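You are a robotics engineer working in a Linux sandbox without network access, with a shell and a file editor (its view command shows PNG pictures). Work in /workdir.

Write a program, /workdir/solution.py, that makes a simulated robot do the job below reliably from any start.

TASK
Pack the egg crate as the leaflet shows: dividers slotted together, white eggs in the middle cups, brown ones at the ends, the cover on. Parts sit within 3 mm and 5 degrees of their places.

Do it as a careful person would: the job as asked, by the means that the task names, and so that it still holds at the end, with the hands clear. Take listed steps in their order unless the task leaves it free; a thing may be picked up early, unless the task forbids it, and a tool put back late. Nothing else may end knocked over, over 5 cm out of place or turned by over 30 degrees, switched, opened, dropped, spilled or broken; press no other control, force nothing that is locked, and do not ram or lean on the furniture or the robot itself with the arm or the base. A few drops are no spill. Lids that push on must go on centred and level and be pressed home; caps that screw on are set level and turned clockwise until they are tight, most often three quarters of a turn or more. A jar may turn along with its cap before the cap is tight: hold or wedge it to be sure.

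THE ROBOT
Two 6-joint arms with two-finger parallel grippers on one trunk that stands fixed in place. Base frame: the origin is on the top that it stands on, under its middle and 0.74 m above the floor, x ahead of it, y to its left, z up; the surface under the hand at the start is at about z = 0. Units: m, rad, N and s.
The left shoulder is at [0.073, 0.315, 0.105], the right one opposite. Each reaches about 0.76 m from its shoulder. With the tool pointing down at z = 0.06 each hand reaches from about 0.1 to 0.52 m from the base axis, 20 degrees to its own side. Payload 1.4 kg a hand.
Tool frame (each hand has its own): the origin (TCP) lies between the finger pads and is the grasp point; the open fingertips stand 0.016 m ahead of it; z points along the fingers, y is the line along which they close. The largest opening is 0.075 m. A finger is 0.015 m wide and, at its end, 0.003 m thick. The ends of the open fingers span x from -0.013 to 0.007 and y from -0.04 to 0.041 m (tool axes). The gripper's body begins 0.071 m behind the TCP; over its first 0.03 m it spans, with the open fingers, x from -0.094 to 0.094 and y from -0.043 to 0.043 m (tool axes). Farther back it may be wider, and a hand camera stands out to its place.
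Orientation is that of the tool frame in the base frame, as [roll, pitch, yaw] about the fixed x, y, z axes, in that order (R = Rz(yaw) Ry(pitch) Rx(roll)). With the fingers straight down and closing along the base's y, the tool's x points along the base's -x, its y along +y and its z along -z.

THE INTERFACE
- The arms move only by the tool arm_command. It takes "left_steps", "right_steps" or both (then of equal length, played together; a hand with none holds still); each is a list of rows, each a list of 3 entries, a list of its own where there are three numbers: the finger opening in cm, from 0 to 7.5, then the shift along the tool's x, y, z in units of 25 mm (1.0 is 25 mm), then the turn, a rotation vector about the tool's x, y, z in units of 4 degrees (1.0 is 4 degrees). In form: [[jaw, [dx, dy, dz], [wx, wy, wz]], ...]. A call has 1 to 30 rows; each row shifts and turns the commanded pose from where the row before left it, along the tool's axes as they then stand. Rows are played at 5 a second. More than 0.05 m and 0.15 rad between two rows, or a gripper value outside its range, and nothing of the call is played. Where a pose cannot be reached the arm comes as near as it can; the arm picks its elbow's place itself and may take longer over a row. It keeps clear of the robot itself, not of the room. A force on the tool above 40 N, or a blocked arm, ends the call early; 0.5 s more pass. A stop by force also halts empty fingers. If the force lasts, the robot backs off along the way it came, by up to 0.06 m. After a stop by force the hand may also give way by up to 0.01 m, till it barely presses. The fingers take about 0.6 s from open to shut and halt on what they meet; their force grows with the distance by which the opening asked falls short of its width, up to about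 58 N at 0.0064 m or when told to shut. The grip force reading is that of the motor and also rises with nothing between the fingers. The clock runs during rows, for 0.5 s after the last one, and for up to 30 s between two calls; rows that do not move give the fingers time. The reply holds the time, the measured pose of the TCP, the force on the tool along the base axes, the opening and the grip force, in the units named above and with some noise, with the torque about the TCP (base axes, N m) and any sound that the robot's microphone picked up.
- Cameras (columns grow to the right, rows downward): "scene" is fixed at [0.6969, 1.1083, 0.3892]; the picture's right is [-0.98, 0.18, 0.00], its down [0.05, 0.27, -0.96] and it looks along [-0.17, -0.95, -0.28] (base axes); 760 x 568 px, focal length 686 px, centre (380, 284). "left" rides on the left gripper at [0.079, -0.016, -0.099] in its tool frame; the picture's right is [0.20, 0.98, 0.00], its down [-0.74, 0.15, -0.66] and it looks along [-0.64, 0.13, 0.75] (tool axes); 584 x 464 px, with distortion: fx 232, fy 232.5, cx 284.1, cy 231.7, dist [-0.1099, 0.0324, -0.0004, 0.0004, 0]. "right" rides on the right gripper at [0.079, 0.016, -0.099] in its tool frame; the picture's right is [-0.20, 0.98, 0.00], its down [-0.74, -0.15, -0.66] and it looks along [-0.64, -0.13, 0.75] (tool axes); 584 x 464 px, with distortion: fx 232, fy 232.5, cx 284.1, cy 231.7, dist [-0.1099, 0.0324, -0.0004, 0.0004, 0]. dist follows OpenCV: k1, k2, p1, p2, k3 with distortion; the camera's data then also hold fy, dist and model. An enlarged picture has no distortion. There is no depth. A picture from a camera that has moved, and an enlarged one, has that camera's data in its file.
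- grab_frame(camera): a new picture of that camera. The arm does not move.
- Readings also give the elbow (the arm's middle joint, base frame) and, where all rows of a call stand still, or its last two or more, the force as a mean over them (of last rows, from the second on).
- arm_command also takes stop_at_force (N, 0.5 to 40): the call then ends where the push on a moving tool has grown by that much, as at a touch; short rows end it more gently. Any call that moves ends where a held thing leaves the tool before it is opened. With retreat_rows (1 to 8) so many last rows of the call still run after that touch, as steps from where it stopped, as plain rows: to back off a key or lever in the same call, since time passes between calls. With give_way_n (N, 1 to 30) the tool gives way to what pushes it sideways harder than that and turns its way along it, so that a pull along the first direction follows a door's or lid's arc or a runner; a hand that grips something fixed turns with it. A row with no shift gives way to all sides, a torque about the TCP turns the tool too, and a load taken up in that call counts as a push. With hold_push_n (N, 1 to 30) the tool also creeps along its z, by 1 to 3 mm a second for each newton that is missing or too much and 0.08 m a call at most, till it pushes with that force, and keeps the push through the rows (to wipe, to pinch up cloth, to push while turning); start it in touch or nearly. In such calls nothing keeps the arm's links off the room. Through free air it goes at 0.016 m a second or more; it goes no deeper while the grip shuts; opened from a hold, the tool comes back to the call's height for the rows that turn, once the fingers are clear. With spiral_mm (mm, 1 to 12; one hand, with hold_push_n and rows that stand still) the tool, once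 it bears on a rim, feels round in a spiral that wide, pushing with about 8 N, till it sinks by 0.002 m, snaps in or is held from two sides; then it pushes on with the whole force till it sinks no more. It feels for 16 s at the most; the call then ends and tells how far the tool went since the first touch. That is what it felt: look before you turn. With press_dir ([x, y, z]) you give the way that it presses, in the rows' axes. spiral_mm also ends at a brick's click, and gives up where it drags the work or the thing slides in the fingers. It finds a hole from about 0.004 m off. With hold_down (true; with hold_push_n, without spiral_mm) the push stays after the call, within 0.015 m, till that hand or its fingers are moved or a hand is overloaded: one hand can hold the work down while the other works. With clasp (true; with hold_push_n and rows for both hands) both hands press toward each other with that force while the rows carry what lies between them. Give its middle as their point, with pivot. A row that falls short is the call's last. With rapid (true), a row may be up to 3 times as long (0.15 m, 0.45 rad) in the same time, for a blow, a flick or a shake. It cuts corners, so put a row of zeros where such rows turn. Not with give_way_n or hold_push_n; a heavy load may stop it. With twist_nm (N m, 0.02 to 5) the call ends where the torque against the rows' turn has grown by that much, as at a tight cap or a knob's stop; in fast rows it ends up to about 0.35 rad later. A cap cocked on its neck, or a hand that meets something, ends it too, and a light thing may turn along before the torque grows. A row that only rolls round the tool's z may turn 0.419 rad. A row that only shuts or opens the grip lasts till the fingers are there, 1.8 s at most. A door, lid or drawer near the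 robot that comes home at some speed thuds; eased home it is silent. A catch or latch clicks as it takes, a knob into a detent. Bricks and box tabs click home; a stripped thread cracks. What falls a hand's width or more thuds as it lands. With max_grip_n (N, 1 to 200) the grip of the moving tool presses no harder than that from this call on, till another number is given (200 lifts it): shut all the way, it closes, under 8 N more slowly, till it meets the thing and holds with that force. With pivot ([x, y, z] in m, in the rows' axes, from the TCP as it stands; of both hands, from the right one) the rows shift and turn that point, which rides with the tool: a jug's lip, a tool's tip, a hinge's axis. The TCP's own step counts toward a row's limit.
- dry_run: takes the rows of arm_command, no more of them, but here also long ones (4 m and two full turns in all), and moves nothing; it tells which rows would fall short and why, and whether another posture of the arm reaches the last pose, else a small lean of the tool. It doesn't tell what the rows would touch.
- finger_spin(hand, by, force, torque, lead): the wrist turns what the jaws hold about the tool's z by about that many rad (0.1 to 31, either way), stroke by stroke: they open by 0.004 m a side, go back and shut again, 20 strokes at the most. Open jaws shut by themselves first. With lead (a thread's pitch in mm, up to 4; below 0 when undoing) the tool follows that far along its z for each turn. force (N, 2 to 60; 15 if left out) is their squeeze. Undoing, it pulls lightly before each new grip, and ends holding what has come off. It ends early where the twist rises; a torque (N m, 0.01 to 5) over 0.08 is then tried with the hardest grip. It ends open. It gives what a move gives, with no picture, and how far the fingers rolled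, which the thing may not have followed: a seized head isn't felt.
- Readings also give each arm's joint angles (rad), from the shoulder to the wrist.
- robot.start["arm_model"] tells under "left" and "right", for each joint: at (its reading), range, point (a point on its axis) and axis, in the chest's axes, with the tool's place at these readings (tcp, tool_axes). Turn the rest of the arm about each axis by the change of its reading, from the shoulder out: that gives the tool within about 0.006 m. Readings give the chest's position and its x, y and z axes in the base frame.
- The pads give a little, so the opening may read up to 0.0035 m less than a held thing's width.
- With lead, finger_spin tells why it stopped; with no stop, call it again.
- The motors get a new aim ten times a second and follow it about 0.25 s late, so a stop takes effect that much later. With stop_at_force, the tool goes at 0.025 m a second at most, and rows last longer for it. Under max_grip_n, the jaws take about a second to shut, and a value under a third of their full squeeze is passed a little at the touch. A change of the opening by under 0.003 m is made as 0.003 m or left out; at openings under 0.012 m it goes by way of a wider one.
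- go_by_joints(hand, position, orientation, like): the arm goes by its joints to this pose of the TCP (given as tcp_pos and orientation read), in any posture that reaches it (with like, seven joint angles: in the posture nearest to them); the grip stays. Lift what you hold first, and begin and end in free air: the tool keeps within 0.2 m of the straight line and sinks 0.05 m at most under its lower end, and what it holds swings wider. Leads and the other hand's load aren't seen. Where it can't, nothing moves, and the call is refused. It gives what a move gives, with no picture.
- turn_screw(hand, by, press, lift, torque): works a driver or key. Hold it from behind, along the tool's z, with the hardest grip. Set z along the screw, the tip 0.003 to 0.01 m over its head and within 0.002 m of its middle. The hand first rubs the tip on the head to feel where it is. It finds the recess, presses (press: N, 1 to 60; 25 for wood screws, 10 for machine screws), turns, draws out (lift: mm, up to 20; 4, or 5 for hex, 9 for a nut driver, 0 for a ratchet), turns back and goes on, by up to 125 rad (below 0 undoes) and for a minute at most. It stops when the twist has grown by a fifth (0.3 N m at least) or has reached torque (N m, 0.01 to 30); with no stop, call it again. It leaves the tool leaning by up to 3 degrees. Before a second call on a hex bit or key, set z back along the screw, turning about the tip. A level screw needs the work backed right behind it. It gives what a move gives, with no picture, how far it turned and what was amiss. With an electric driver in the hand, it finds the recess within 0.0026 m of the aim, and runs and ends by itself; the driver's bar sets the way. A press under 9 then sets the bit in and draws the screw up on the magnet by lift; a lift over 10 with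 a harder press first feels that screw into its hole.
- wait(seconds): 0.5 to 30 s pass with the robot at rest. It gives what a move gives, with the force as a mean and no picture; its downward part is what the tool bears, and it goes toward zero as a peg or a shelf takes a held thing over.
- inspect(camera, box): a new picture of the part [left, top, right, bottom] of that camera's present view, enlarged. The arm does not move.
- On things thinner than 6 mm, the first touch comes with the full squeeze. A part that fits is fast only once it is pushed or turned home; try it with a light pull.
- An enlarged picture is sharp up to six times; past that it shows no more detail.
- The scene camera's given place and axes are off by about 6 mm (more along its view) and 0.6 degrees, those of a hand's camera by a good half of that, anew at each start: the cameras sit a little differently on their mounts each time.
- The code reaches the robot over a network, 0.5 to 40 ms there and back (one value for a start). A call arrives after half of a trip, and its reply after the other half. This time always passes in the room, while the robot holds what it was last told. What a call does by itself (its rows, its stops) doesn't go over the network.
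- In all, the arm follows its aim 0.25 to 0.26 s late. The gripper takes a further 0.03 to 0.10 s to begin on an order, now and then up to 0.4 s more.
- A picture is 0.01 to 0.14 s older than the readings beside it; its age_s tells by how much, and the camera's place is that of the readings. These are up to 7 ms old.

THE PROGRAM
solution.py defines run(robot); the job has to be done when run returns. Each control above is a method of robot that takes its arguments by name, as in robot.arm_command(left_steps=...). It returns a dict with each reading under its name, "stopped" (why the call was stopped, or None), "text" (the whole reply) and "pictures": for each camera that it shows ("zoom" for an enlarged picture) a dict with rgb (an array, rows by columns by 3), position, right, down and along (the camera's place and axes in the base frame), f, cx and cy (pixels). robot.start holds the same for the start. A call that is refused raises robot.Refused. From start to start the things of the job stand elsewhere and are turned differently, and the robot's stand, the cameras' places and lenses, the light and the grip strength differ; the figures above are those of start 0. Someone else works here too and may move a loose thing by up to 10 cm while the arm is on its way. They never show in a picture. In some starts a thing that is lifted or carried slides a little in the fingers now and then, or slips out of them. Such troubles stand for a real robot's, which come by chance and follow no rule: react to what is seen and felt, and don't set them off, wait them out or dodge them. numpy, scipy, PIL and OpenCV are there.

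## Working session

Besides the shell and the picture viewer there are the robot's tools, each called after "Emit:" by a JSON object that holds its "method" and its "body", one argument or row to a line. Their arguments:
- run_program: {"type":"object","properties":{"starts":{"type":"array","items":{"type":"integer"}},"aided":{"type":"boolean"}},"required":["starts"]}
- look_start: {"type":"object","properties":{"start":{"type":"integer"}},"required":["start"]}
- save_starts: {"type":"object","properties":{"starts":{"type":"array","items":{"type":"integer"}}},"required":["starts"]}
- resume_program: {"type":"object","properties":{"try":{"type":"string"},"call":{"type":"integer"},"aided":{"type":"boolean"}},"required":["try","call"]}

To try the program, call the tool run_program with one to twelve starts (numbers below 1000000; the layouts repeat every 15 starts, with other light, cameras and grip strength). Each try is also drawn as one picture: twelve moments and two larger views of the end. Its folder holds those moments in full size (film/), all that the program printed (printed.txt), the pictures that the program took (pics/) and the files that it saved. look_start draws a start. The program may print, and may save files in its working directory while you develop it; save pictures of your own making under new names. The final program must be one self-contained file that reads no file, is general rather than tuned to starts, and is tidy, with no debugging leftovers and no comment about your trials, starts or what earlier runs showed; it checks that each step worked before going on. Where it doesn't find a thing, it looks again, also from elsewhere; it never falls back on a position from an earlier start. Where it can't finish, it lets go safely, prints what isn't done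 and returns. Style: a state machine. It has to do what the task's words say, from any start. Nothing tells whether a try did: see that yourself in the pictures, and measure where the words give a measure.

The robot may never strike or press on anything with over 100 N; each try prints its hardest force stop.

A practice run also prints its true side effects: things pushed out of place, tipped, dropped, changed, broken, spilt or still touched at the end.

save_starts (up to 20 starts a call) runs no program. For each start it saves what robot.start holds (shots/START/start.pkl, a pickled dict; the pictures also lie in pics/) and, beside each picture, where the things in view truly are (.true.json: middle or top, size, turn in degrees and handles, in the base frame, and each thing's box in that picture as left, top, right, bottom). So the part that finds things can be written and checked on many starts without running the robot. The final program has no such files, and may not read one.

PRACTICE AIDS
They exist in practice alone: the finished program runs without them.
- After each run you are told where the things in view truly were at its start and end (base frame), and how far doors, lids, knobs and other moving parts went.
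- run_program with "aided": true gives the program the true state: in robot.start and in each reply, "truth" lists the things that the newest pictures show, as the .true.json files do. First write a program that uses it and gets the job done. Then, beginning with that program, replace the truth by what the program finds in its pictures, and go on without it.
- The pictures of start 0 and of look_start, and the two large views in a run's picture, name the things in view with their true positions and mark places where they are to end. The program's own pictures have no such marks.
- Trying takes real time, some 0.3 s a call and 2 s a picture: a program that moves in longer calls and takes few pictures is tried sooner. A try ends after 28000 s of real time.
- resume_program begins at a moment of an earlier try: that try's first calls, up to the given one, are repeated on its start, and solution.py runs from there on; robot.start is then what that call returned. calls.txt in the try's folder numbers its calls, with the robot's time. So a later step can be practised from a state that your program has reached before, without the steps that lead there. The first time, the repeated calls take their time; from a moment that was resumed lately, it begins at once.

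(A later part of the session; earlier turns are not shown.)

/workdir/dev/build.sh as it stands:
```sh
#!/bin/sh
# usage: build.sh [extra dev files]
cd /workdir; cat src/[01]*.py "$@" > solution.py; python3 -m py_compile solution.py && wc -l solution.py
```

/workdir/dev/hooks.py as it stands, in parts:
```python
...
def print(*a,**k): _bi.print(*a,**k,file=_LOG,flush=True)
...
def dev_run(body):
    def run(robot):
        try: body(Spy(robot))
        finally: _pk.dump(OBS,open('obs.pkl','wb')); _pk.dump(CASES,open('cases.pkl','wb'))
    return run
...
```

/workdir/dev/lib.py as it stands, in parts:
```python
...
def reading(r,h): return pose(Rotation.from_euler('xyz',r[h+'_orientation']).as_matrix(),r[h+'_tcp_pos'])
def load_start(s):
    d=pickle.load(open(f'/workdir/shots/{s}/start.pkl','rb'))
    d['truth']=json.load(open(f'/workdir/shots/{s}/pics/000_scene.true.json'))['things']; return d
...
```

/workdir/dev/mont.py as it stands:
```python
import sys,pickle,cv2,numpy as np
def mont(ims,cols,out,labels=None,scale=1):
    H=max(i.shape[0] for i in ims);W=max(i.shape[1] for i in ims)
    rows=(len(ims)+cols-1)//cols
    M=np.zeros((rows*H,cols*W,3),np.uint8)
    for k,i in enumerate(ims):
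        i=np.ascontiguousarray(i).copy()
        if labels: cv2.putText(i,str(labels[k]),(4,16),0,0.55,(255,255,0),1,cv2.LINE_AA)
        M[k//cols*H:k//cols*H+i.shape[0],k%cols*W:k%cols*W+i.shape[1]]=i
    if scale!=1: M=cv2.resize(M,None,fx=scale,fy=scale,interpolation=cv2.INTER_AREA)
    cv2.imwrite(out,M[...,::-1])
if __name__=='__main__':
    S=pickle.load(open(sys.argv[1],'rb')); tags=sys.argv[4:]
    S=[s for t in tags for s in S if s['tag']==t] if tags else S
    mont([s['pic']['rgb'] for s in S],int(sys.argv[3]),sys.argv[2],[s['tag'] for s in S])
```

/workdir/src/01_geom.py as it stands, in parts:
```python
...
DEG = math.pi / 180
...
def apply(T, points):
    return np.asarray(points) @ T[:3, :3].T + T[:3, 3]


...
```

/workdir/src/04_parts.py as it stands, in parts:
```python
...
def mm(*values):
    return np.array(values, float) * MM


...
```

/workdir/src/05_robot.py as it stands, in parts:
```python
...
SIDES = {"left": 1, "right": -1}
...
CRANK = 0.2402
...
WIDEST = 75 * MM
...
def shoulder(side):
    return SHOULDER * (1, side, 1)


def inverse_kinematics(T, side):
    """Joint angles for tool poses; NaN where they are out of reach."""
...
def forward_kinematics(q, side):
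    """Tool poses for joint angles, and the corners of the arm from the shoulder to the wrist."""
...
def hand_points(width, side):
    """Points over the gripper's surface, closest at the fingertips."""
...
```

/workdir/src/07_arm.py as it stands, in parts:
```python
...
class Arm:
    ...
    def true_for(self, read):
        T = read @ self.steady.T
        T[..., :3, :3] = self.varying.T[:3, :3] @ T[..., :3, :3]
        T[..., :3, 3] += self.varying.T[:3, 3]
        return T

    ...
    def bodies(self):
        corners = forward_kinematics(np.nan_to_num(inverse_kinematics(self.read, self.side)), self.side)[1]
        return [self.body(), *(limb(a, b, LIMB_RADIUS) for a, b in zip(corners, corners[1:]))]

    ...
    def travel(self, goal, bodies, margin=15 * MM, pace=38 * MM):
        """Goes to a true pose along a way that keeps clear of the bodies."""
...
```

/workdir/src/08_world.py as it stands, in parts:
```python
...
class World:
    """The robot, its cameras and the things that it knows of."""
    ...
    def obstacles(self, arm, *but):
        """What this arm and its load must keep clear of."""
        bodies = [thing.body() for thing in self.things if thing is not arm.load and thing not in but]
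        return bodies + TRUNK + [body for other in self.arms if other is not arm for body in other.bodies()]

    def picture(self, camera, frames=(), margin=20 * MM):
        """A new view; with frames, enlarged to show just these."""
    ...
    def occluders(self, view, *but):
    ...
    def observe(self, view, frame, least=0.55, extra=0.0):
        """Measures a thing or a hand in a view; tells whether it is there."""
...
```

View /workdir/v/a.png

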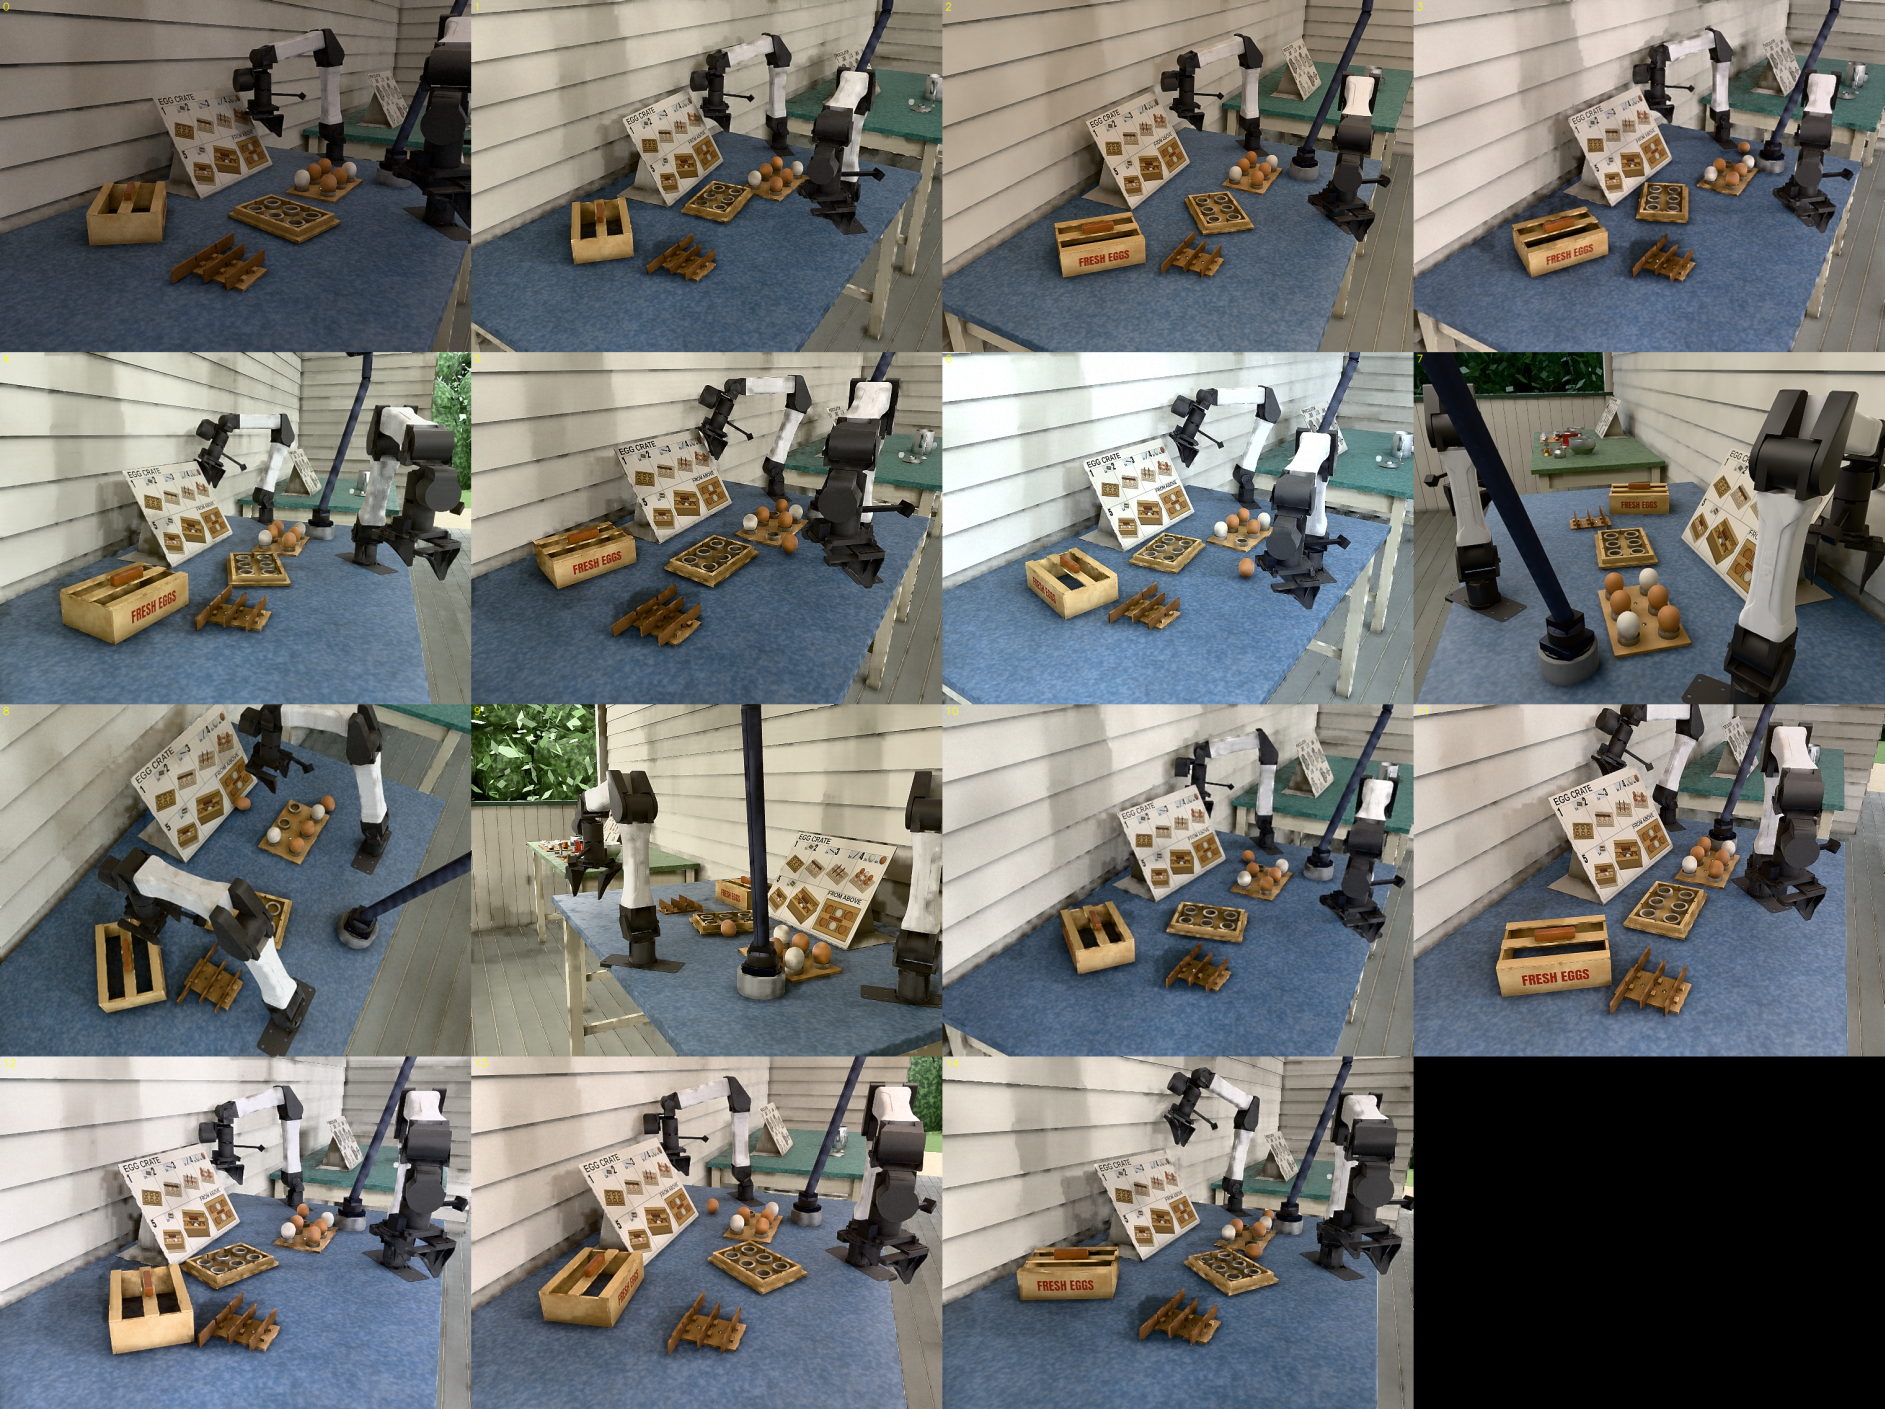

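```bash
cd /workdir/dev; cat > t7.py <<'E'
from lib import *
for s in range(15):
  for k in (s,s+15):
    if k==20: continue
    d=load_start(k); T=d['truth']
    print(k,' '.join(f"{t['name'].split()[-1][:5]}({t['centre'][0]:.3f},{t['centre'][1]:.3f},{t['yaw']:.0f})" for t in T if t['name'] in('egg crate','crate cover','long divider','leaflet')), np.round(d['pictures']['scene']['position'],2), np.round(d['left_tcp_pos'],2),np.round(d['right_tcp_pos'],2))
E
python3 t7.py
```

```text
0 crate(0.414,0.224,123) divid(0.619,0.400,-135) cover(0.762,0.174,-95) leafl(0.516,-0.177,-133) [0.7  1.11 0.39] [0.2  0.52 0.13] [ 0.3  -0.24  0.13]
15 crate(0.414,0.224,123) divid(0.619,0.400,-135) cover(0.762,0.174,-95) leafl(0.516,-0.177,-133) [0.76 1.04 0.54] [0.2  0.52 0.13] [ 0.3  -0.24  0.13]
1 crate(0.403,0.153,-126) divid(0.583,0.435,-135) cover(0.758,0.305,93) leafl(0.516,-0.074,-126) [0.68 1.47 0.69] [0.18 0.53 0.13] [ 0.3  -0.24  0.13]
16 crate(0.403,0.153,-126) divid(0.583,0.435,-135) cover(0.758,0.305,93) leafl(0.516,-0.074,-126) [-0.33 -0.34  0.52] [0.18 0.53 0.13] [ 0.3  -0.24  0.13]
2 crate(0.405,0.184,-94) divid(0.583,0.364,-135) cover(0.778,0.288,-179) leafl(0.570,-0.136,-134) [0.91 1.38 0.72] [0.2  0.52 0.12] [ 0.3  -0.3   0.13]
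17 crate(0.405,0.184,-94) divid(0.583,0.364,-135) cover(0.778,0.288,-179) leafl(0.570,-0.136,-134) [0.69 1.52 0.52] [0.2  0.52 0.12] [ 0.3  -0.3   0.13]
3 crate(0.463,0.164,70) divid(0.583,0.435,-135) cover(0.803,0.331,13) leafl(0.544,-0.077,-135) [0.88 1.42 0.75] [0.19 0.53 0.12] [ 0.3  -0.3   0.13]
18 crate(0.463,0.164,70) divid(0.583,0.435,-135) cover(0.803,0.331,13) leafl(0.544,-0.077,-135) [0.61 1.22 0.5 ] [0.19 0.53 0.12] [ 0.3  -0.3   0.13]
4 crate(0.391,0.246,-112) divid(0.583,0.435,-135) cover(0.747,0.358,-147) leafl(0.499,-0.087,-138) [0.86 1.14 0.37] [0.19 0.63 0.12] [ 0.31 -0.3   0.18]
19 crate(0.391,0.246,-112) divid(0.583,0.435,-135) cover(0.747,0.358,-147) leafl(0.499,-0.087,-138) [0.87 1.14 0.37] [0.19 0.63 0.12] [ 0.31 -0.3   0.18]
5 crate(0.408,0.227,-135) divid(0.583,0.435,-135) cover(0.735,0.178,30) leafl(0.471,-0.129,-132) [0.56 1.1  0.48] [0.18 0.53 0.12] [ 0.31 -0.3   0.18]
6 crate(0.451,0.149,54) divid(0.583,0.435,-135) cover(0.735,0.329,-61) leafl(0.507,-0.114,-133) [0.67 1.47 0.64] [0.22 0.62 0.11] [ 0.31 -0.3   0.18]
21 crate(0.451,0.149,54) divid(0.583,0.435,-135) cover(0.735,0.329,-61) leafl(0.507,-0.114,-133) [-0.39 -0.28  0.55] [0.22 0.62 0.11] [ 0.31 -0.3   0.18]
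7 crate(0.435,0.182,41) divid(0.583,0.364,-135) cover(0.774,0.342,122) leafl(0.524,-0.142,-131) [-0.4  -0.4   0.48] [0.2  0.52 0.13] [ 0.29 -0.37  0.13]
22 crate(0.435,0.182,41) divid(0.583,0.364,-135) cover(0.774,0.342,122) leafl(0.524,-0.142,-131) [-1.18 -0.31  0.9 ] [0.2  0.52 0.13] [ 0.29 -0.37  0.13]
8 crate(0.277,0.104,13) divid(0.305,0.320,-90) cover(0.465,0.387,133) leafl(0.618,-0.171,-93) [0.04 0.59 1.01] [0.4  0.3  0.12] [ 0.4  -0.3   0.12]
23 crate(0.277,0.104,13) divid(0.305,0.320,-90) cover(0.465,0.387,133) leafl(0.618,-0.171,-93) [-0.63 -1.43  0.51] [0.4  0.3  0.12] [ 0.4  -0.3   0.12]
9 crate(0.428,0.185,-59) divid(0.583,0.364,-135) cover(0.734,0.197,47) leafl(0.527,-0.087,-136) [-0.94 -0.18  0.43] [0.21 0.52 0.13] [ 0.29 -0.37  0.13]
24 crate(0.428,0.185,-59) divid(0.583,0.364,-135) cover(0.734,0.197,47) leafl(0.527,-0.087,-136) [-1.27 -0.34  0.65] [0.21 0.52 0.13] [ 0.29 -0.37  0.13]
10 crate(0.490,0.213,150) divid(0.619,0.400,-135) cover(0.819,0.236,-84) leafl(0.495,-0.159,-143) [0.92 1.35 0.75] [0.2  0.52 0.13] [ 0.29 -0.38  0.13]
25 crate(0.490,0.213,150) divid(0.619,0.400,-135) cover(0.819,0.236,-84) leafl(0.495,-0.159,-143) [1.13 1.3  0.58] [0.2  0.52 0.13] [ 0.29 -0.38  0.13]
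11 crate(0.334,0.289,-134) divid(0.513,0.506,-135) cover(0.635,0.395,-13) leafl(0.372,-0.007,-141) [0.72 1.11 0.58] [0.16 0.54 0.13] [ 0.3  -0.24  0.18]
26 crate(0.334,0.289,-134) divid(0.513,0.506,-135) cover(0.635,0.395,-13) leafl(0.372,-0.007,-141) [0.73 1.15 0.47] [0.16 0.54 0.13] [ 0.3  -0.24  0.18]
12 crate(0.487,0.180,22) divid(0.583,0.435,-135) cover(0.719,0.362,87) leafl(0.558,-0.073,-134) [0.78 1.1  0.46] [0.18 0.53 0.12] [ 0.3  -0.3   0.13]
27 crate(0.487,0.180,22) divid(0.583,0.435,-135) cover(0.719,0.362,87) leafl(0.558,-0.073,-134) [0.65 1.14 0.51] [0.18 0.53 0.12] [ 0.3  -0.3   0.13]
13 crate(0.329,0.210,101) divid(0.583,0.364,-135) cover(0.724,0.170,-125) leafl(0.522,-0.124,-135) [0.82 0.96 0.49] [0.21 0.52 0.12] [ 0.29 -0.38  0.13]
28 crate(0.329,0.210,101) divid(0.583,0.364,-135) cover(0.724,0.170,-125) leafl(0.522,-0.124,-135) [0.59 1.08 0.39] [0.21 0.52 0.12] [ 0.29 -0.37  0.13]
14 crate(0.357,0.267,-80) divid(0.583,0.435,-135) cover(0.752,0.213,165) leafl(0.480,-0.094,-134) [0.77 1.08 0.42] [0.17 0.54 0.13] [ 0.31 -0.3   0.29]
29 crate(0.357,0.267,-80) divid(0.583,0.435,-135) cover(0.752,0.213,165) leafl(0.480,-0.094,-134) [-0.6  -0.18  0.53] [0.17 0.54 0.13] [ 0.31 -0.3   0.29]
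```

```bash
cd /workdir; cat > dev/t7.py <<'E'
from lib import *
S=[16,18,19,21,22,23,24,25,28,29,15,17]
ims=[load_start(s)['pictures']['scene']['rgb'] for s in S]
mont(ims,4,'/workdir/v/a.png',S,0.62)
E
cd dev && python3 t7.py
```

```text
(no output)
```

View /workdir/v/a.png

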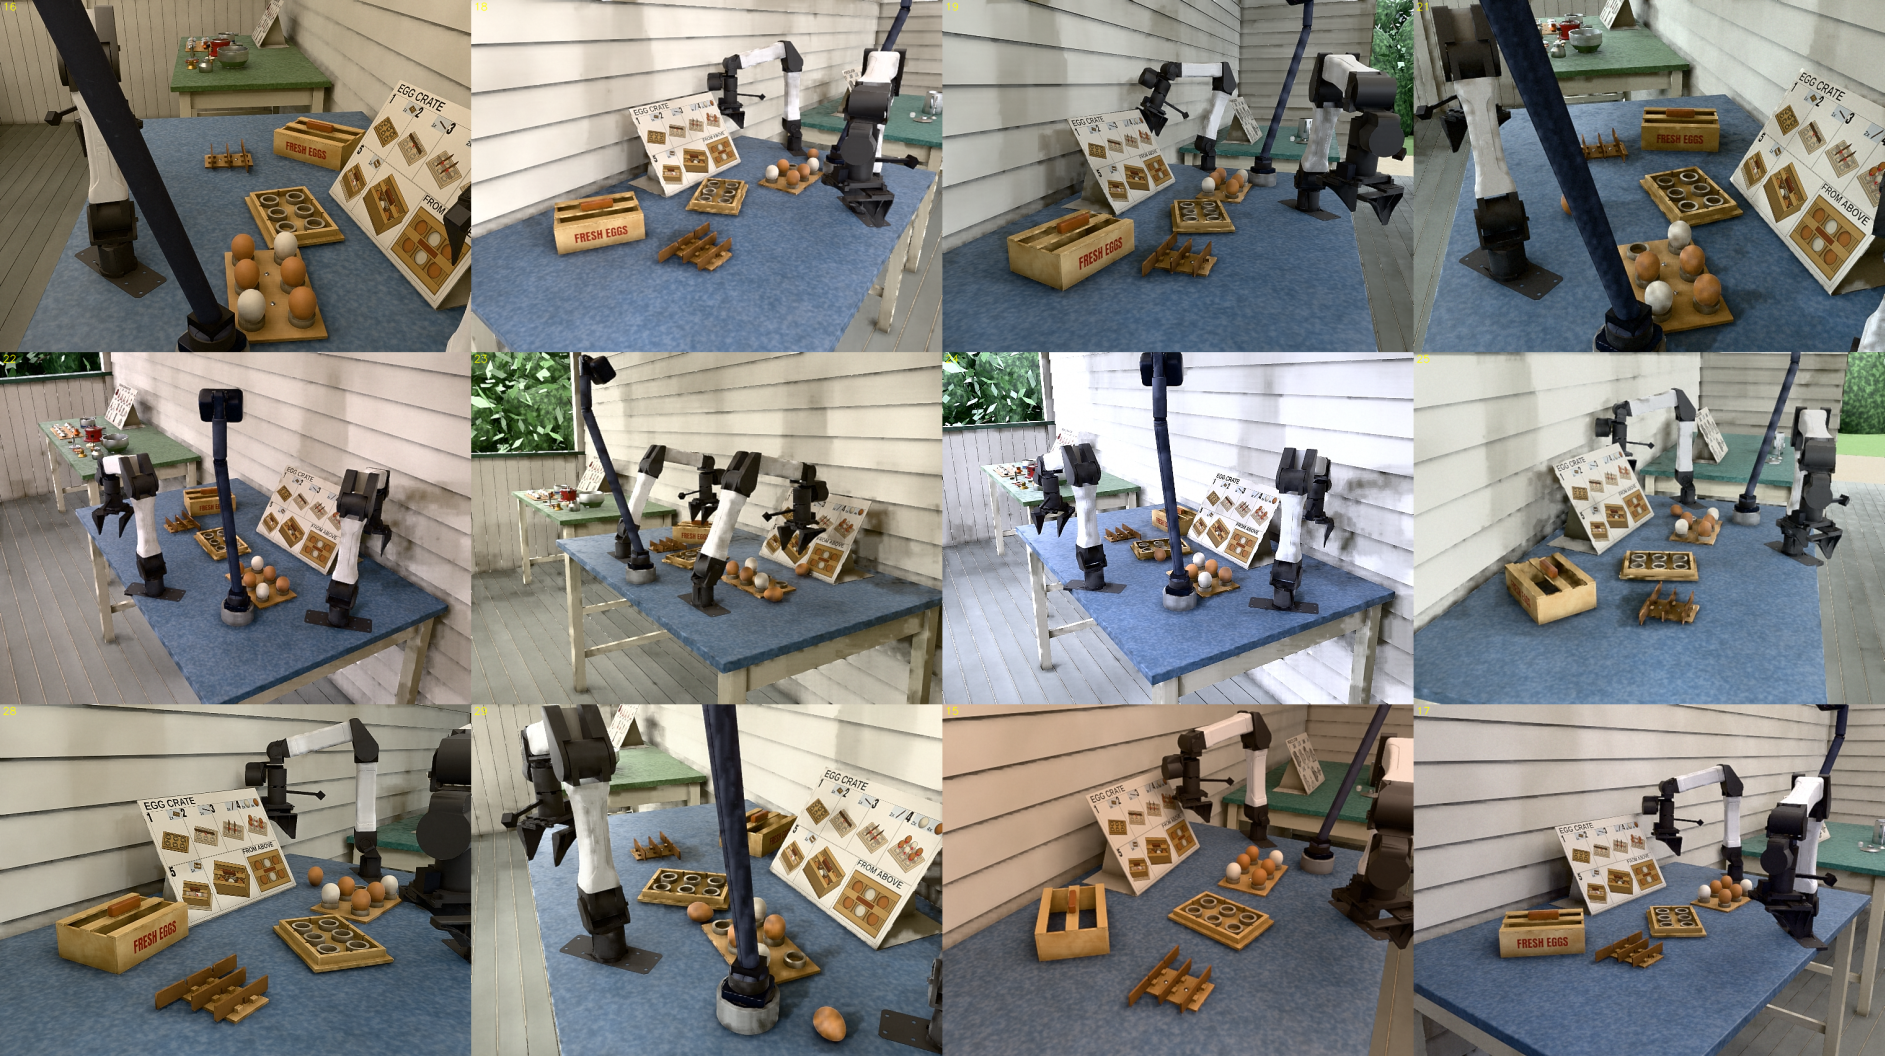

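```bash
cd /workdir; cat > dev/t7.py <<'E'
from lib import *
def lookout(heading,tilt,lift=-0.45):
    return np.array([heading,lift,math.pi-tilt-1.42-CRANK-lift,1.42,0,0])
for tilt,lift in((35,-.45),(35,-.6),(35,-.3),(15,-.45),(10,-.3),(5,-.2)):
    q=lookout(0,tilt*DEG,lift); T,J=forward_kinematics(q,1); P=apply(T,hand_points(WIDEST,1))
    print(tilt,lift,q,'tcp',T[:3,3]-shoulder(1)*(1,1,0),'cam',apply(T,mm(79,-16,-99))-shoulder(1)*(1,1,0),'low',P[:,2].min(),'r',P[:,0].min()-.06,P[:,0].max()-.06)
for s in (0,4,8,14):
  d=load_start(s)
  for h,side in SIDES.items():
    q0=inverse_kinematics(reading(d,h),side); q1=lookout(q0[0],35*DEG)
    T=forward_kinematics(np.linspace(q0,q1,6),side)[0]; P=hand_points(WIDEST,side)@T[:,:3,:3].swapaxes(1,2)+T[:,None,:3,3]-shoulder(side)*(1,1,0)
    print(s,h,q0,P[...,2].min(1),np.linalg.norm(P[...,:2],axis=2).max(1))
E
cd dev; python3 t7.py
```

```text
35 -0.45 [ 0.    -0.45   1.321  1.42   0.     0.   ] tcp [0.2   0.    0.283] cam [ 0.078 -0.016  0.319] low 0.2670156137849816 r 0.036772971358519285 0.2425568852904192
35 -0.6 [ 0.    -0.6    1.471  1.42   0.     0.   ] tcp [0.166 0.    0.263] cam [ 0.044 -0.016  0.299] low 0.24718618110003004 r 0.0025382593875948045 0.20832217331949465
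35 -0.3 [ 0.    -0.3    1.171  1.42   0.     0.   ] tcp [0.237 0.    0.298] cam [ 0.115 -0.016  0.333] low 0.2815064118930348 r 0.07358653780529043 0.27937045173719033
15 -0.45 [ 0.   -0.45  1.67  1.42  0.    0.  ] tcp [0.162 0.    0.186] cam [ 0.06  -0.016  0.261] low 0.16915524814808397 r 0.023701701527842983 0.24289751374134044
10 -0.3 [ 0.    -0.3    1.607  1.42   0.     0.   ] tcp [0.184 0.    0.179] cam [ 0.089 -0.016  0.262] low 0.1620364029575363 r 0.054911713485999686 0.2787532884621154
5 -0.2 [ 0.    -0.2    1.594  1.42   0.     0.   ] tcp [0.193 0.    0.165] cam [ 0.106 -0.016  0.257] low 0.1484408831218047 r 0.07401733198203991 0.30080110017596723
0 left [0.887 0.058 1.526 1.314 0.012 0.888] [0.109 0.139 0.17  0.202 0.234 0.267] [0.368 0.359 0.343 0.318 0.287 0.251]
0 right [0.196 0.07  1.506 1.337 0.004 0.198] [0.111 0.142 0.174 0.205 0.237 0.267] [0.373 0.354 0.33  0.307 0.282 0.251]
4 left [1.07  0.372 1.181 1.335 0.012 1.069] [0.098 0.14  0.177 0.21  0.24  0.267] [0.45  0.427 0.394 0.352 0.303 0.251]
4 right [ 0.009 -0.369  1.697  1.07   0.002  0.007] [0.163 0.186 0.207 0.228 0.248 0.267] [0.307 0.3   0.29  0.279 0.266 0.251]
8 left [-0.007  0.441  1.077  1.4   -0.004 -0.007] [0.101 0.145 0.185 0.218 0.246 0.267] [0.462 0.426 0.383 0.339 0.296 0.251]
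8 right [0.007 0.45  1.045 1.435 0.004 0.006] [0.107 0.15  0.188 0.22  0.247 0.267] [0.463 0.426 0.383 0.338 0.296 0.251]
14 left [0.994 0.033 1.551 1.31  0.008 0.995] [0.109 0.139 0.169 0.201 0.233 0.267] [0.362 0.356 0.34  0.317 0.287 0.251]
14 right [ 0.01  -0.17   1.057  1.519 -0.     0.011] [0.276 0.275 0.274 0.272 0.27  0.267] [0.307 0.296 0.284 0.273 0.262 0.251]
```

```bash
cd /workdir; cat > dev/exp9.py <<'E'

def lookout(heading,tilt,lift=-0.45):
    return np.array([heading,lift,math.pi-tilt-1.42-CRANK-lift,1.42,0,0])
def body(robot):
    w=World(robot); shots=[]
    for arm in w.arms:
        h=inverse_kinematics(arm.read,arm.side)[0]
        arm.travel(arm.true_for(forward_kinematics(lookout(h,35*DEG),arm.side)[0]),w.obstacles(arm))
    v=w.picture(w.scene); shots.append(('scene',v.picture,v.T,[b for a in w.arms for b in a.bodies()],None))
    for arm,hs in zip(w.arms,((45,-10,-65),(65,10))):
        for h in hs:
            arm.travel(arm.true_for(forward_kinematics(lookout(h*DEG,35*DEG),arm.side)[0]),w.obstacles(arm))
            v=w.picture(arm.camera)
            if h==hs[0]: w.observe(v,arm)
            shots.append((f'{arm.name}{h}',v.picture,v.T,w.occluders(v),None))
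    _pk.dump(shots,open('shots.pkl','wb'))
run=dev_run(body)
E
dev/build.sh dev/hooks.py dev/exp9.py
```

```text
1204 solution.py
```

Emit:
{"method": "run_program", "body": {
  "starts": [0,1,3,5,6,8,9,10,11,12,14,28],
  "aided": true
}}

```text
start 0: the program ran to its end; ended at 18 s after 13 calls; force stops 0; side effects: none; picture: runs/017_start0/film.png
truly, at the start (base frame, m): egg crate middle [0.414, 0.224, 0.014], turned 123.0 degrees; long divider middle [0.619, 0.4, 0.019], turned -135.0 degrees; short divider middle [0.555, 0.463, 0.019], turned -135.0 degrees; short divider middle [0.587, 0.431, 0.019], turned -135.0 degrees; brown hen egg middle [0.247, -0.021, 0.038], turned -135.0 degrees; white hen egg middle [0.302, 0.035, 0.038], turned -135.0 degrees; brown hen egg middle [0.192, -0.076, 0.038], turned -135.0 degrees; brown hen egg middle [0.247, 0.09, 0.038], turned -135.0 degrees; white hen egg middle [0.136, -0.021, 0.038], turned -135.0 degrees; brown hen egg middle [0.192, 0.035, 0.038], turned -135.0 degrees; crate cover middle [0.762, 0.174, 0.047], turned -95.0 degrees; leaflet middle [0.516, -0.177, 0.133], turned -133.0 degrees
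truly, at the end (base frame, m): egg crate middle [0.414, 0.224, 0.014], turned 123.0 degrees; long divider middle [0.619, 0.4, 0.019], turned -135.0 degrees; short divider middle [0.555, 0.463, 0.019], turned -135.0 degrees; short divider middle [0.587, 0.431, 0.019], turned -135.0 degrees; brown hen egg middle [0.247, -0.021, 0.038], turned -135.0 degrees; white hen egg middle [0.302, 0.035, 0.038], turned -135.0 degrees; brown hen egg middle [0.192, -0.076, 0.038], turned -135.0 degrees; brown hen egg middle [0.247, 0.09, 0.038], turned -135.0 degrees; white hen egg middle [0.136, -0.021, 0.038], turned -135.0 degrees; brown hen egg middle [0.192, 0.035, 0.038], turned -135.0 degrees; crate cover middle [0.762, 0.174, 0.047], turned -95.0 degrees; leaflet middle [0.516, -0.177, 0.133], turned -133.0 degrees

start 1: the program ran to its end; ended at 19 s after 13 calls; force stops 0; side effects: none; picture: runs/017_start1/film.png
truly, at the start (base frame, m): egg crate middle [0.403, 0.153, 0.014], turned -126.0 degrees; long divider middle [0.583, 0.435, 0.019], turned -135.0 degrees; short divider middle [0.52, 0.499, 0.019], turned -135.0 degrees; short divider middle [0.552, 0.467, 0.019], turned -135.0 degrees; brown hen egg middle [0.211, 0.015, 0.038], turned -135.0 degrees; white hen egg middle [0.267, 0.07, 0.038], turned -135.0 degrees; brown hen egg middle [0.156, -0.04, 0.038], turned -135.0 degrees; brown hen egg middle [0.211, 0.125, 0.038], turned -135.0 degrees; white hen egg middle [0.101, 0.015, 0.038], turned -135.0 degrees; brown hen egg middle [0.156, 0.07, 0.038], turned -135.0 degrees; crate cover middle [0.758, 0.305, 0.047], turned 93.0 degrees; leaflet middle [0.516, -0.074, 0.133], turned -126.0 degrees
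truly, at the end (base frame, m): egg crate middle [0.403, 0.153, 0.014], turned -126.0 degrees; long divider middle [0.583, 0.435, 0.019], turned -135.0 degrees; short divider middle [0.52, 0.499, 0.019], turned -135.0 degrees; short divider middle [0.552, 0.467, 0.019], turned -135.0 degrees; brown hen egg middle [0.211, 0.015, 0.038], turned -135.0 degrees; white hen egg middle [0.267, 0.07, 0.038], turned -135.0 degrees; brown hen egg middle [0.156, -0.04, 0.038], turned -135.0 degrees; brown hen egg middle [0.211, 0.125, 0.038], turned -135.0 degrees; white hen egg middle [0.101, 0.015, 0.038], turned -135.0 degrees; brown hen egg middle [0.156, 0.07, 0.038], turned -135.0 degrees; crate cover middle [0.758, 0.305, 0.047], turned 93.0 degrees; leaflet middle [0.516, -0.074, 0.133], turned -126.0 degrees

start 3: the program ran to its end; ended at 19 s after 13 calls; force stops 0; side effects: none; picture: runs/017_start3/film.png
truly, at the start (base frame, m): egg crate middle [0.463, 0.164, 0.014], turned 70.0 degrees; long divider middle [0.583, 0.435, 0.019], turned -135.0 degrees; short divider middle [0.52, 0.499, 0.019], turned -135.0 degrees; short divider middle [0.552, 0.467, 0.019], turned -135.0 degrees; brown hen egg middle [0.211, 0.015, 0.038], turned -135.0 degrees; white hen egg middle [0.267, 0.07, 0.038], turned -135.0 degrees; brown hen egg middle [0.03, -0.159, 0.021], turned -45.0 degrees; brown hen egg middle [0.211, 0.125, 0.038], turned -135.0 degrees; white hen egg middle [0.101, 0.015, 0.038], turned -135.0 degrees; brown hen egg middle [0.156, 0.07, 0.038], turned -135.0 degrees; crate cover middle [0.803, 0.331, 0.047], turned 13.0 degrees; leaflet middle [0.544, -0.077, 0.133], turned -135.0 degrees
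truly, at the end (base frame, m): egg crate middle [0.463, 0.164, 0.014], turned 70.0 degrees; long divider middle [0.583, 0.435, 0.019], turned -135.0 degrees; short divider middle [0.52, 0.499, 0.019], turned -135.0 degrees; short divider middle [0.552, 0.467, 0.019], turned -135.0 degrees; brown hen egg middle [0.211, 0.015, 0.038], turned -135.0 degrees; white hen egg middle [0.267, 0.07, 0.038], turned -135.0 degrees; brown hen egg middle [0.03, -0.159, 0.021], turned -45.0 degrees; brown hen egg middle [0.211, 0.125, 0.038], turned -135.0 degrees; white hen egg middle [0.101, 0.015, 0.038], turned -135.0 degrees; brown hen egg middle [0.156, 0.07, 0.038], turned -135.0 degrees; crate cover middle [0.803, 0.331, 0.047], turned 13.0 degrees; leaflet middle [0.544, -0.077, 0.133], turned -135.0 degrees

start 5: the program ran to its end; ended at 19 s after 13 calls; force stops 0; side effects: none; picture: runs/017_start5/film.png
truly, at the start (base frame, m): egg crate middle [0.408, 0.227, 0.014], turned -135.0 degrees; long divider middle [0.583, 0.435, 0.019], turned -135.0 degrees; short divider middle [0.52, 0.499, 0.019], turned -135.0 degrees; short divider middle [0.552, 0.467, 0.019], turned -135.0 degrees; brown hen egg middle [0.211, 0.015, 0.038], turned -135.0 degrees; white hen egg middle [0.267, 0.07, 0.038], turned -135.0 degrees; brown hen egg middle [0.116, -0.074, 0.028], turned -152.0 degrees; brown hen egg middle [0.194, 0.213, 0.028], turned 50.0 degrees; white hen egg middle [0.101, 0.015, 0.038], turned -135.0 degrees; brown hen egg middle [0.156, 0.07, 0.038], turned -135.0 degrees; crate cover middle [0.735, 0.178, 0.047], turned 30.0 degrees; leaflet middle [0.471, -0.129, 0.133], turned -132.0 degrees
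truly, at the end (base frame, m): egg crate middle [0.408, 0.227, 0.014], turned -135.0 degrees; long divider middle [0.583, 0.435, 0.019], turned -135.0 degrees; short divider middle [0.52, 0.499, 0.019], turned -135.0 degrees; short divider middle [0.552, 0.467, 0.019], turned -135.0 degrees; brown hen egg middle [0.211, 0.015, 0.038], turned -135.0 degrees; white hen egg middle [0.267, 0.07, 0.038], turned -135.0 degrees; brown hen egg middle [0.116, -0.074, 0.028], turned -152.0 degrees; brown hen egg middle [0.194, 0.213, 0.028], turned 50.0 degrees; white hen egg middle [0.101, 0.015, 0.038], turned -135.0 degrees; brown hen egg middle [0.156, 0.07, 0.038], turned -135.0 degrees; crate cover middle [0.735, 0.178, 0.047], turned 30.0 degrees; leaflet middle [0.471, -0.129, 0.133], turned -132.0 degrees

start 6: the program ran to its end; ended at 19 s after 13 calls; force stops 0; side effects: none; picture: runs/017_start6/film.png
truly, at the start (base frame, m): egg crate middle [0.451, 0.149, 0.014], turned 54.0 degrees; long divider middle [0.583, 0.435, 0.019], turned -135.0 degrees; short divider middle [0.52, 0.499, 0.019], turned -135.0 degrees; short divider middle [0.552, 0.467, 0.019], turned -135.0 degrees; brown hen egg middle [0.211, 0.015, 0.038], turned -135.0 degrees; white hen egg middle [0.267, 0.07, 0.038], turned -135.0 degrees; brown hen egg middle [0.156, -0.04, 0.038], turned -135.0 degrees; brown hen egg middle [0.264, 0.327, 0.028], turned 132.0 degrees; white hen egg middle [0.101, 0.015, 0.038], turned -135.0 degrees; brown hen egg middle [0.156, 0.07, 0.038], turned -135.0 degrees; crate cover middle [0.735, 0.329, 0.047], turned -61.0 degrees; leaflet middle [0.507, -0.114, 0.133], turned -133.0 degrees
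truly, at the end (base frame, m): egg crate middle [0.451, 0.149, 0.014], turned 54.0 degrees; long divider middle [0.583, 0.435, 0.019], turned -135.0 degrees; short divider middle [0.52, 0.499, 0.019], turned -135.0 degrees; short divider middle [0.552, 0.467, 0.019], turned -135.0 degrees; brown hen egg middle [0.211, 0.015, 0.038], turned -135.0 degrees; white hen egg middle [0.267, 0.07, 0.038], turned -135.0 degrees; brown hen egg middle [0.156, -0.04, 0.038], turned -135.0 degrees; brown hen egg middle [0.264, 0.327, 0.028], turned 132.0 degrees; white hen egg middle [0.101, 0.015, 0.038], turned -135.0 degrees; brown hen egg middle [0.156, 0.07, 0.038], turned -135.0 degrees; crate cover middle [0.735, 0.329, 0.047], turned -61.0 degrees; leaflet middle [0.507, -0.114, 0.133], turned -133.0 degrees

start 8: the program ran to its end; ended at 19 s after 13 calls; force stops 0; side effects: none; picture: runs/017_start8/film.png
truly, at the start (base frame, m): egg crate middle [0.277, 0.104, 0.014], turned 13.0 degrees; long divider middle [0.305, 0.32, 0.019], turned -90.0 degrees; short divider middle [0.215, 0.32, 0.019], turned -90.0 degrees; short divider middle [0.26, 0.32, 0.019], turned -90.0 degrees; brown hen egg middle [0.499, -0.245, 0.022], turned 99.0 degrees; white hen egg middle [0.339, -0.162, 0.038], turned -90.0 degrees; brown hen egg middle [0.251, -0.388, 0.021], turned -92.0 degrees; brown hen egg middle [0.261, -0.162, 0.038], turned -90.0 degrees; white hen egg middle [0.261, -0.318, 0.038], turned -90.0 degrees; brown hen egg middle [0.261, -0.24, 0.038], turned -90.0 degrees; crate cover middle [0.465, 0.387, 0.047], turned 133.0 degrees; leaflet middle [0.618, -0.171, 0.133], turned -93.0 degrees
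truly, at the end (base frame, m): egg crate middle [0.277, 0.104, 0.014], turned 13.0 degrees; long divider middle [0.305, 0.32, 0.019], turned -90.0 degrees; short divider middle [0.215, 0.32, 0.019], turned -90.0 degrees; short divider middle [0.26, 0.32, 0.019], turned -90.0 degrees; brown hen egg middle [0.499, -0.245, 0.022], turned 99.0 degrees; white hen egg middle [0.339, -0.162, 0.038], turned -90.0 degrees; brown hen egg middle [0.251, -0.388, 0.021], turned -92.0 degrees; brown hen egg middle [0.261, -0.162, 0.038], turned -90.0 degrees; white hen egg middle [0.261, -0.318, 0.038], turned -90.0 degrees; brown hen egg middle [0.261, -0.24, 0.038], turned -90.0 degrees; crate cover middle [0.465, 0.387, 0.047], turned 133.0 degrees; leaflet middle [0.618, -0.171, 0.133], turned -93.0 degrees

start 9: the program ran to its end; ended at 19 s after 13 calls; force stops 0; side effects: none; picture: runs/017_start9/film.png
truly, at the start (base frame, m): egg crate middle [0.428, 0.185, 0.014], turned -59.0 degrees; long divider middle [0.583, 0.364, 0.019], turned -135.0 degrees; short divider middle [0.52, 0.428, 0.019], turned -135.0 degrees; short divider middle [0.552, 0.396, 0.019], turned -135.0 degrees; brown hen egg middle [0.211, -0.056, 0.038], turned -135.0 degrees; white hen egg middle [0.267, -0.001, 0.038], turned -135.0 degrees; brown hen egg middle [0.156, -0.111, 0.038], turned -135.0 degrees; brown hen egg middle [0.332, 0.161, 0.023], turned -90.0 degrees; white hen egg middle [0.101, -0.056, 0.038], turned -135.0 degrees; brown hen egg middle [0.156, -0.001, 0.038], turned -135.0 degrees; crate cover middle [0.734, 0.197, 0.047], turned 47.0 degrees; leaflet middle [0.527, -0.087, 0.133], turned -136.0 degrees
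truly, at the end (base frame, m): egg crate middle [0.428, 0.185, 0.014], turned -59.0 degrees; long divider middle [0.583, 0.364, 0.019], turned -135.0 degrees; short divider middle [0.52, 0.428, 0.019], turned -135.0 degrees; short divider middle [0.552, 0.396, 0.019], turned -135.0 degrees; brown hen egg middle [0.211, -0.056, 0.038], turned -135.0 degrees; white hen egg middle [0.267, -0.001, 0.038], turned -135.0 degrees; brown hen egg middle [0.156, -0.111, 0.038], turned -135.0 degrees; brown hen egg middle [0.332, 0.161, 0.023], turned -90.0 degrees; white hen egg middle [0.101, -0.056, 0.038], turned -135.0 degrees; brown hen egg middle [0.156, -0.001, 0.038], turned -135.0 degrees; crate cover middle [0.734, 0.197, 0.047], turned 47.0 degrees; leaflet middle [0.527, -0.087, 0.133], turned -136.0 degrees

start 10: the program ran to its end; ended at 20 s after 13 calls; force stops 0; side effects: none; picture: runs/017_start10/film.png
truly, at the start (base frame, m): egg crate middle [0.49, 0.213, 0.014], turned 150.0 degrees; long divider middle [0.619, 0.4, 0.019], turned -135.0 degrees; short divider middle [0.555, 0.463, 0.019], turned -135.0 degrees; short divider middle [0.587, 0.431, 0.019], turned -135.0 degrees; brown hen egg middle [0.247, -0.021, 0.038], turned -135.0 degrees; white hen egg middle [0.302, 0.035, 0.038], turned -135.0 degrees; brown hen egg middle [0.195, -0.168, 0.021], turned -12.0 degrees; brown hen egg middle [0.247, 0.09, 0.038], turned -135.0 degrees; white hen egg middle [0.136, -0.021, 0.038], turned -135.0 degrees; brown hen egg middle [0.192, 0.035, 0.038], turned -135.0 degrees; crate cover middle [0.819, 0.236, 0.047], turned -84.0 degrees; leaflet middle [0.495, -0.159, 0.133], turned -143.0 degrees
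truly, at the end (base frame, m): egg crate middle [0.49, 0.213, 0.014], turned 150.0 degrees; long divider middle [0.619, 0.4, 0.019], turned -135.0 degrees; short divider middle [0.555, 0.463, 0.019], turned -135.0 degrees; short divider middle [0.587, 0.431, 0.019], turned -135.0 degrees; brown hen egg middle [0.247, -0.021, 0.038], turned -135.0 degrees; white hen egg middle [0.302, 0.035, 0.038], turned -135.0 degrees; brown hen egg middle [0.195, -0.168, 0.021], turned -12.0 degrees; brown hen egg middle [0.247, 0.09, 0.038], turned -135.0 degrees; white hen egg middle [0.136, -0.021, 0.038], turned -135.0 degrees; brown hen egg middle [0.192, 0.035, 0.038], turned -135.0 degrees; crate cover middle [0.819, 0.236, 0.047], turned -84.0 degrees; leaflet middle [0.491, -0.151, 0.133], turned -145.0 degrees

start 11: the program ran to its end; ended at 19 s after 13 calls; force stops 0; side effects: none; picture: runs/017_start11/film.png
truly, at the start (base frame, m): egg crate middle [0.334, 0.289, 0.014], turned -134.0 degrees; long divider middle [0.513, 0.506, 0.019], turned -135.0 degrees; short divider middle [0.449, 0.569, 0.019], turned -135.0 degrees; short divider middle [0.481, 0.537, 0.019], turned -135.0 degrees; brown hen egg middle [0.141, 0.086, 0.038], turned -135.0 degrees; white hen egg middle [0.196, 0.141, 0.038], turned -135.0 degrees; brown hen egg middle [0.086, 0.03, 0.038], turned -135.0 degrees; brown hen egg middle [0.141, 0.196, 0.038], turned -135.0 degrees; white hen egg middle [0.03, 0.086, 0.038], turned -135.0 degrees; brown hen egg middle [0.086, 0.141, 0.038], turned -135.0 degrees; crate cover middle [0.635, 0.395, 0.047], turned -13.0 degrees; leaflet middle [0.372, -0.007, 0.133], turned -141.0 degrees
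truly, at the end (base frame, m): egg crate middle [0.334, 0.289, 0.014], turned -134.0 degrees; long divider middle [0.513, 0.506, 0.019], turned -135.0 degrees; short divider middle [0.449, 0.569, 0.019], turned -135.0 degrees; short divider middle [0.481, 0.537, 0.019], turned -135.0 degrees; brown hen egg middle [0.141, 0.086, 0.038], turned -135.0 degrees; white hen egg middle [0.196, 0.141, 0.038], turned -135.0 degrees; brown hen egg middle [0.086, 0.03, 0.038], turned -135.0 degrees; brown hen egg middle [0.141, 0.196, 0.038], turned -135.0 degrees; white hen egg middle [0.03, 0.086, 0.038], turned -135.0 degrees; brown hen egg middle [0.086, 0.141, 0.038], turned -135.0 degrees; crate cover middle [0.635, 0.395, 0.047], turned -13.0 degrees; leaflet middle [0.372, -0.007, 0.133], turned -141.0 degrees

start 12: the program ran to its end; ended at 19 s after 13 calls; force stops 0; side effects: none; picture: runs/017_start12/film.png
truly, at the start (base frame, m): egg crate middle [0.487, 0.18, 0.014], turned 22.0 degrees; long divider middle [0.583, 0.435, 0.019], turned -135.0 degrees; short divider middle [0.52, 0.499, 0.019], turned -135.0 degrees; short divider middle [0.552, 0.467, 0.019], turned -135.0 degrees; brown hen egg middle [0.211, 0.015, 0.038], turned -135.0 degrees; white hen egg middle [0.267, 0.07, 0.038], turned -135.0 degrees; brown hen egg middle [0.116, -0.125, 0.028], turned -101.0 degrees; brown hen egg middle [0.211, 0.125, 0.038], turned -135.0 degrees; white hen egg middle [0.101, 0.015, 0.038], turned -135.0 degrees; brown hen egg middle [0.156, 0.07, 0.038], turned -135.0 degrees; crate cover middle [0.719, 0.362, 0.047], turned 87.0 degrees; leaflet middle [0.558, -0.073, 0.133], turned -134.0 degrees
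truly, at the end (base frame, m): egg crate middle [0.487, 0.18, 0.014], turned 22.0 degrees; long divider middle [0.583, 0.435, 0.019], turned -135.0 degrees; short divider middle [0.52, 0.499, 0.019], turned -135.0 degrees; short divider middle [0.552, 0.467, 0.019], turned -135.0 degrees; brown hen egg middle [0.211, 0.015, 0.038], turned -135.0 degrees; white hen egg middle [0.267, 0.07, 0.038], turned -135.0 degrees; brown hen egg middle [0.116, -0.125, 0.028], turned -101.0 degrees; brown hen egg middle [0.211, 0.125, 0.038], turned -135.0 degrees; white hen egg middle [0.101, 0.015, 0.038], turned -135.0 degrees; brown hen egg middle [0.156, 0.07, 0.038], turned -135.0 degrees; crate cover middle [0.719, 0.362, 0.047], turned 87.0 degrees; leaflet middle [0.558, -0.073, 0.133], turned -134.0 degrees

start 14: the program ran to its end; ended at 18 s after 13 calls; force stops 0; side effects: none; picture: runs/017_start14/film.png
truly, at the start (base frame, m): egg crate middle [0.357, 0.267, 0.014], turned -80.0 degrees; long divider middle [0.583, 0.435, 0.019], turned -135.0 degrees; short divider middle [0.52, 0.499, 0.019], turned -135.0 degrees; short divider middle [0.552, 0.467, 0.019], turned -135.0 degrees; brown hen egg middle [0.211, 0.015, 0.038], turned -135.0 degrees; white hen egg middle [0.267, 0.07, 0.038], turned -135.0 degrees; brown hen egg middle [-0.001, -0.133, 0.021], turned -131.0 degrees; brown hen egg middle [0.243, 0.188, 0.021], turned 21.0 degrees; white hen egg middle [0.101, 0.015, 0.038], turned -135.0 degrees; brown hen egg middle [0.156, 0.07, 0.038], turned -135.0 degrees; crate cover middle [0.752, 0.213, 0.047], turned 165.0 degrees; leaflet middle [0.48, -0.094, 0.133], turned -134.0 degrees
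truly, at the end (base frame, m): egg crate middle [0.357, 0.267, 0.014], turned -80.0 degrees; long divider middle [0.583, 0.435, 0.019], turned -135.0 degrees; short divider middle [0.52, 0.499, 0.019], turned -135.0 degrees; short divider middle [0.552, 0.467, 0.019], turned -135.0 degrees; brown hen egg middle [0.211, 0.015, 0.038], turned -135.0 degrees; white hen egg middle [0.267, 0.07, 0.038], turned -135.0 degrees; brown hen egg middle [-0.001, -0.133, 0.021], turned -131.0 degrees; brown hen egg middle [0.243, 0.188, 0.021], turned 21.0 degrees; white hen egg middle [0.101, 0.015, 0.038], turned -135.0 degrees; brown hen egg middle [0.156, 0.07, 0.038], turned -135.0 degrees; crate cover middle [0.752, 0.213, 0.047], turned 165.0 degrees; leaflet middle [0.48, -0.094, 0.133], turned -134.0 degrees

start 28: the program ran to its end; ended at 19 s after 13 calls; force stops 0; side effects: none; picture: runs/017_start28/film.png
truly, at the start (base frame, m): egg crate middle [0.329, 0.21, 0.014], turned 101.0 degrees; long divider middle [0.583, 0.364, 0.019], turned -135.0 degrees; short divider middle [0.52, 0.428, 0.019], turned -135.0 degrees; short divider middle [0.552, 0.396, 0.019], turned -135.0 degrees; brown hen egg middle [0.211, -0.056, 0.038], turned -135.0 degrees; white hen egg middle [0.267, -0.001, 0.038], turned -135.0 degrees; brown hen egg middle [0.253, -0.202, 0.028], turned -48.0 degrees; brown hen egg middle [0.211, 0.054, 0.038], turned -135.0 degrees; white hen egg middle [0.101, -0.056, 0.038], turned -135.0 degrees; brown hen egg middle [0.156, -0.001, 0.038], turned -135.0 degrees; crate cover middle [0.724, 0.17, 0.047], turned -125.0 degrees; leaflet middle [0.522, -0.124, 0.133], turned -135.0 degrees
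truly, at the end (base frame, m): egg crate middle [0.329, 0.21, 0.014], turned 101.0 degrees; long divider middle [0.583, 0.364, 0.019], turned -135.0 degrees; short divider middle [0.52, 0.428, 0.019], turned -135.0 degrees; short divider middle [0.552, 0.396, 0.019], turned -135.0 degrees; brown hen egg middle [0.211, -0.056, 0.038], turned -135.0 degrees; white hen egg middle [0.267, -0.001, 0.038], turned -135.0 degrees; brown hen egg middle [0.253, -0.202, 0.028], turned -48.0 degrees; brown hen egg middle [0.211, 0.054, 0.038], turned -135.0 degrees; white hen egg middle [0.101, -0.056, 0.038], turned -135.0 degrees; brown hen egg middle [0.156, -0.001, 0.038], turned -135.0 degrees; crate cover middle [0.724, 0.17, 0.047], turned -125.0 degrees; leaflet middle [0.522, -0.124, 0.133], turned -135.0 degrees
```

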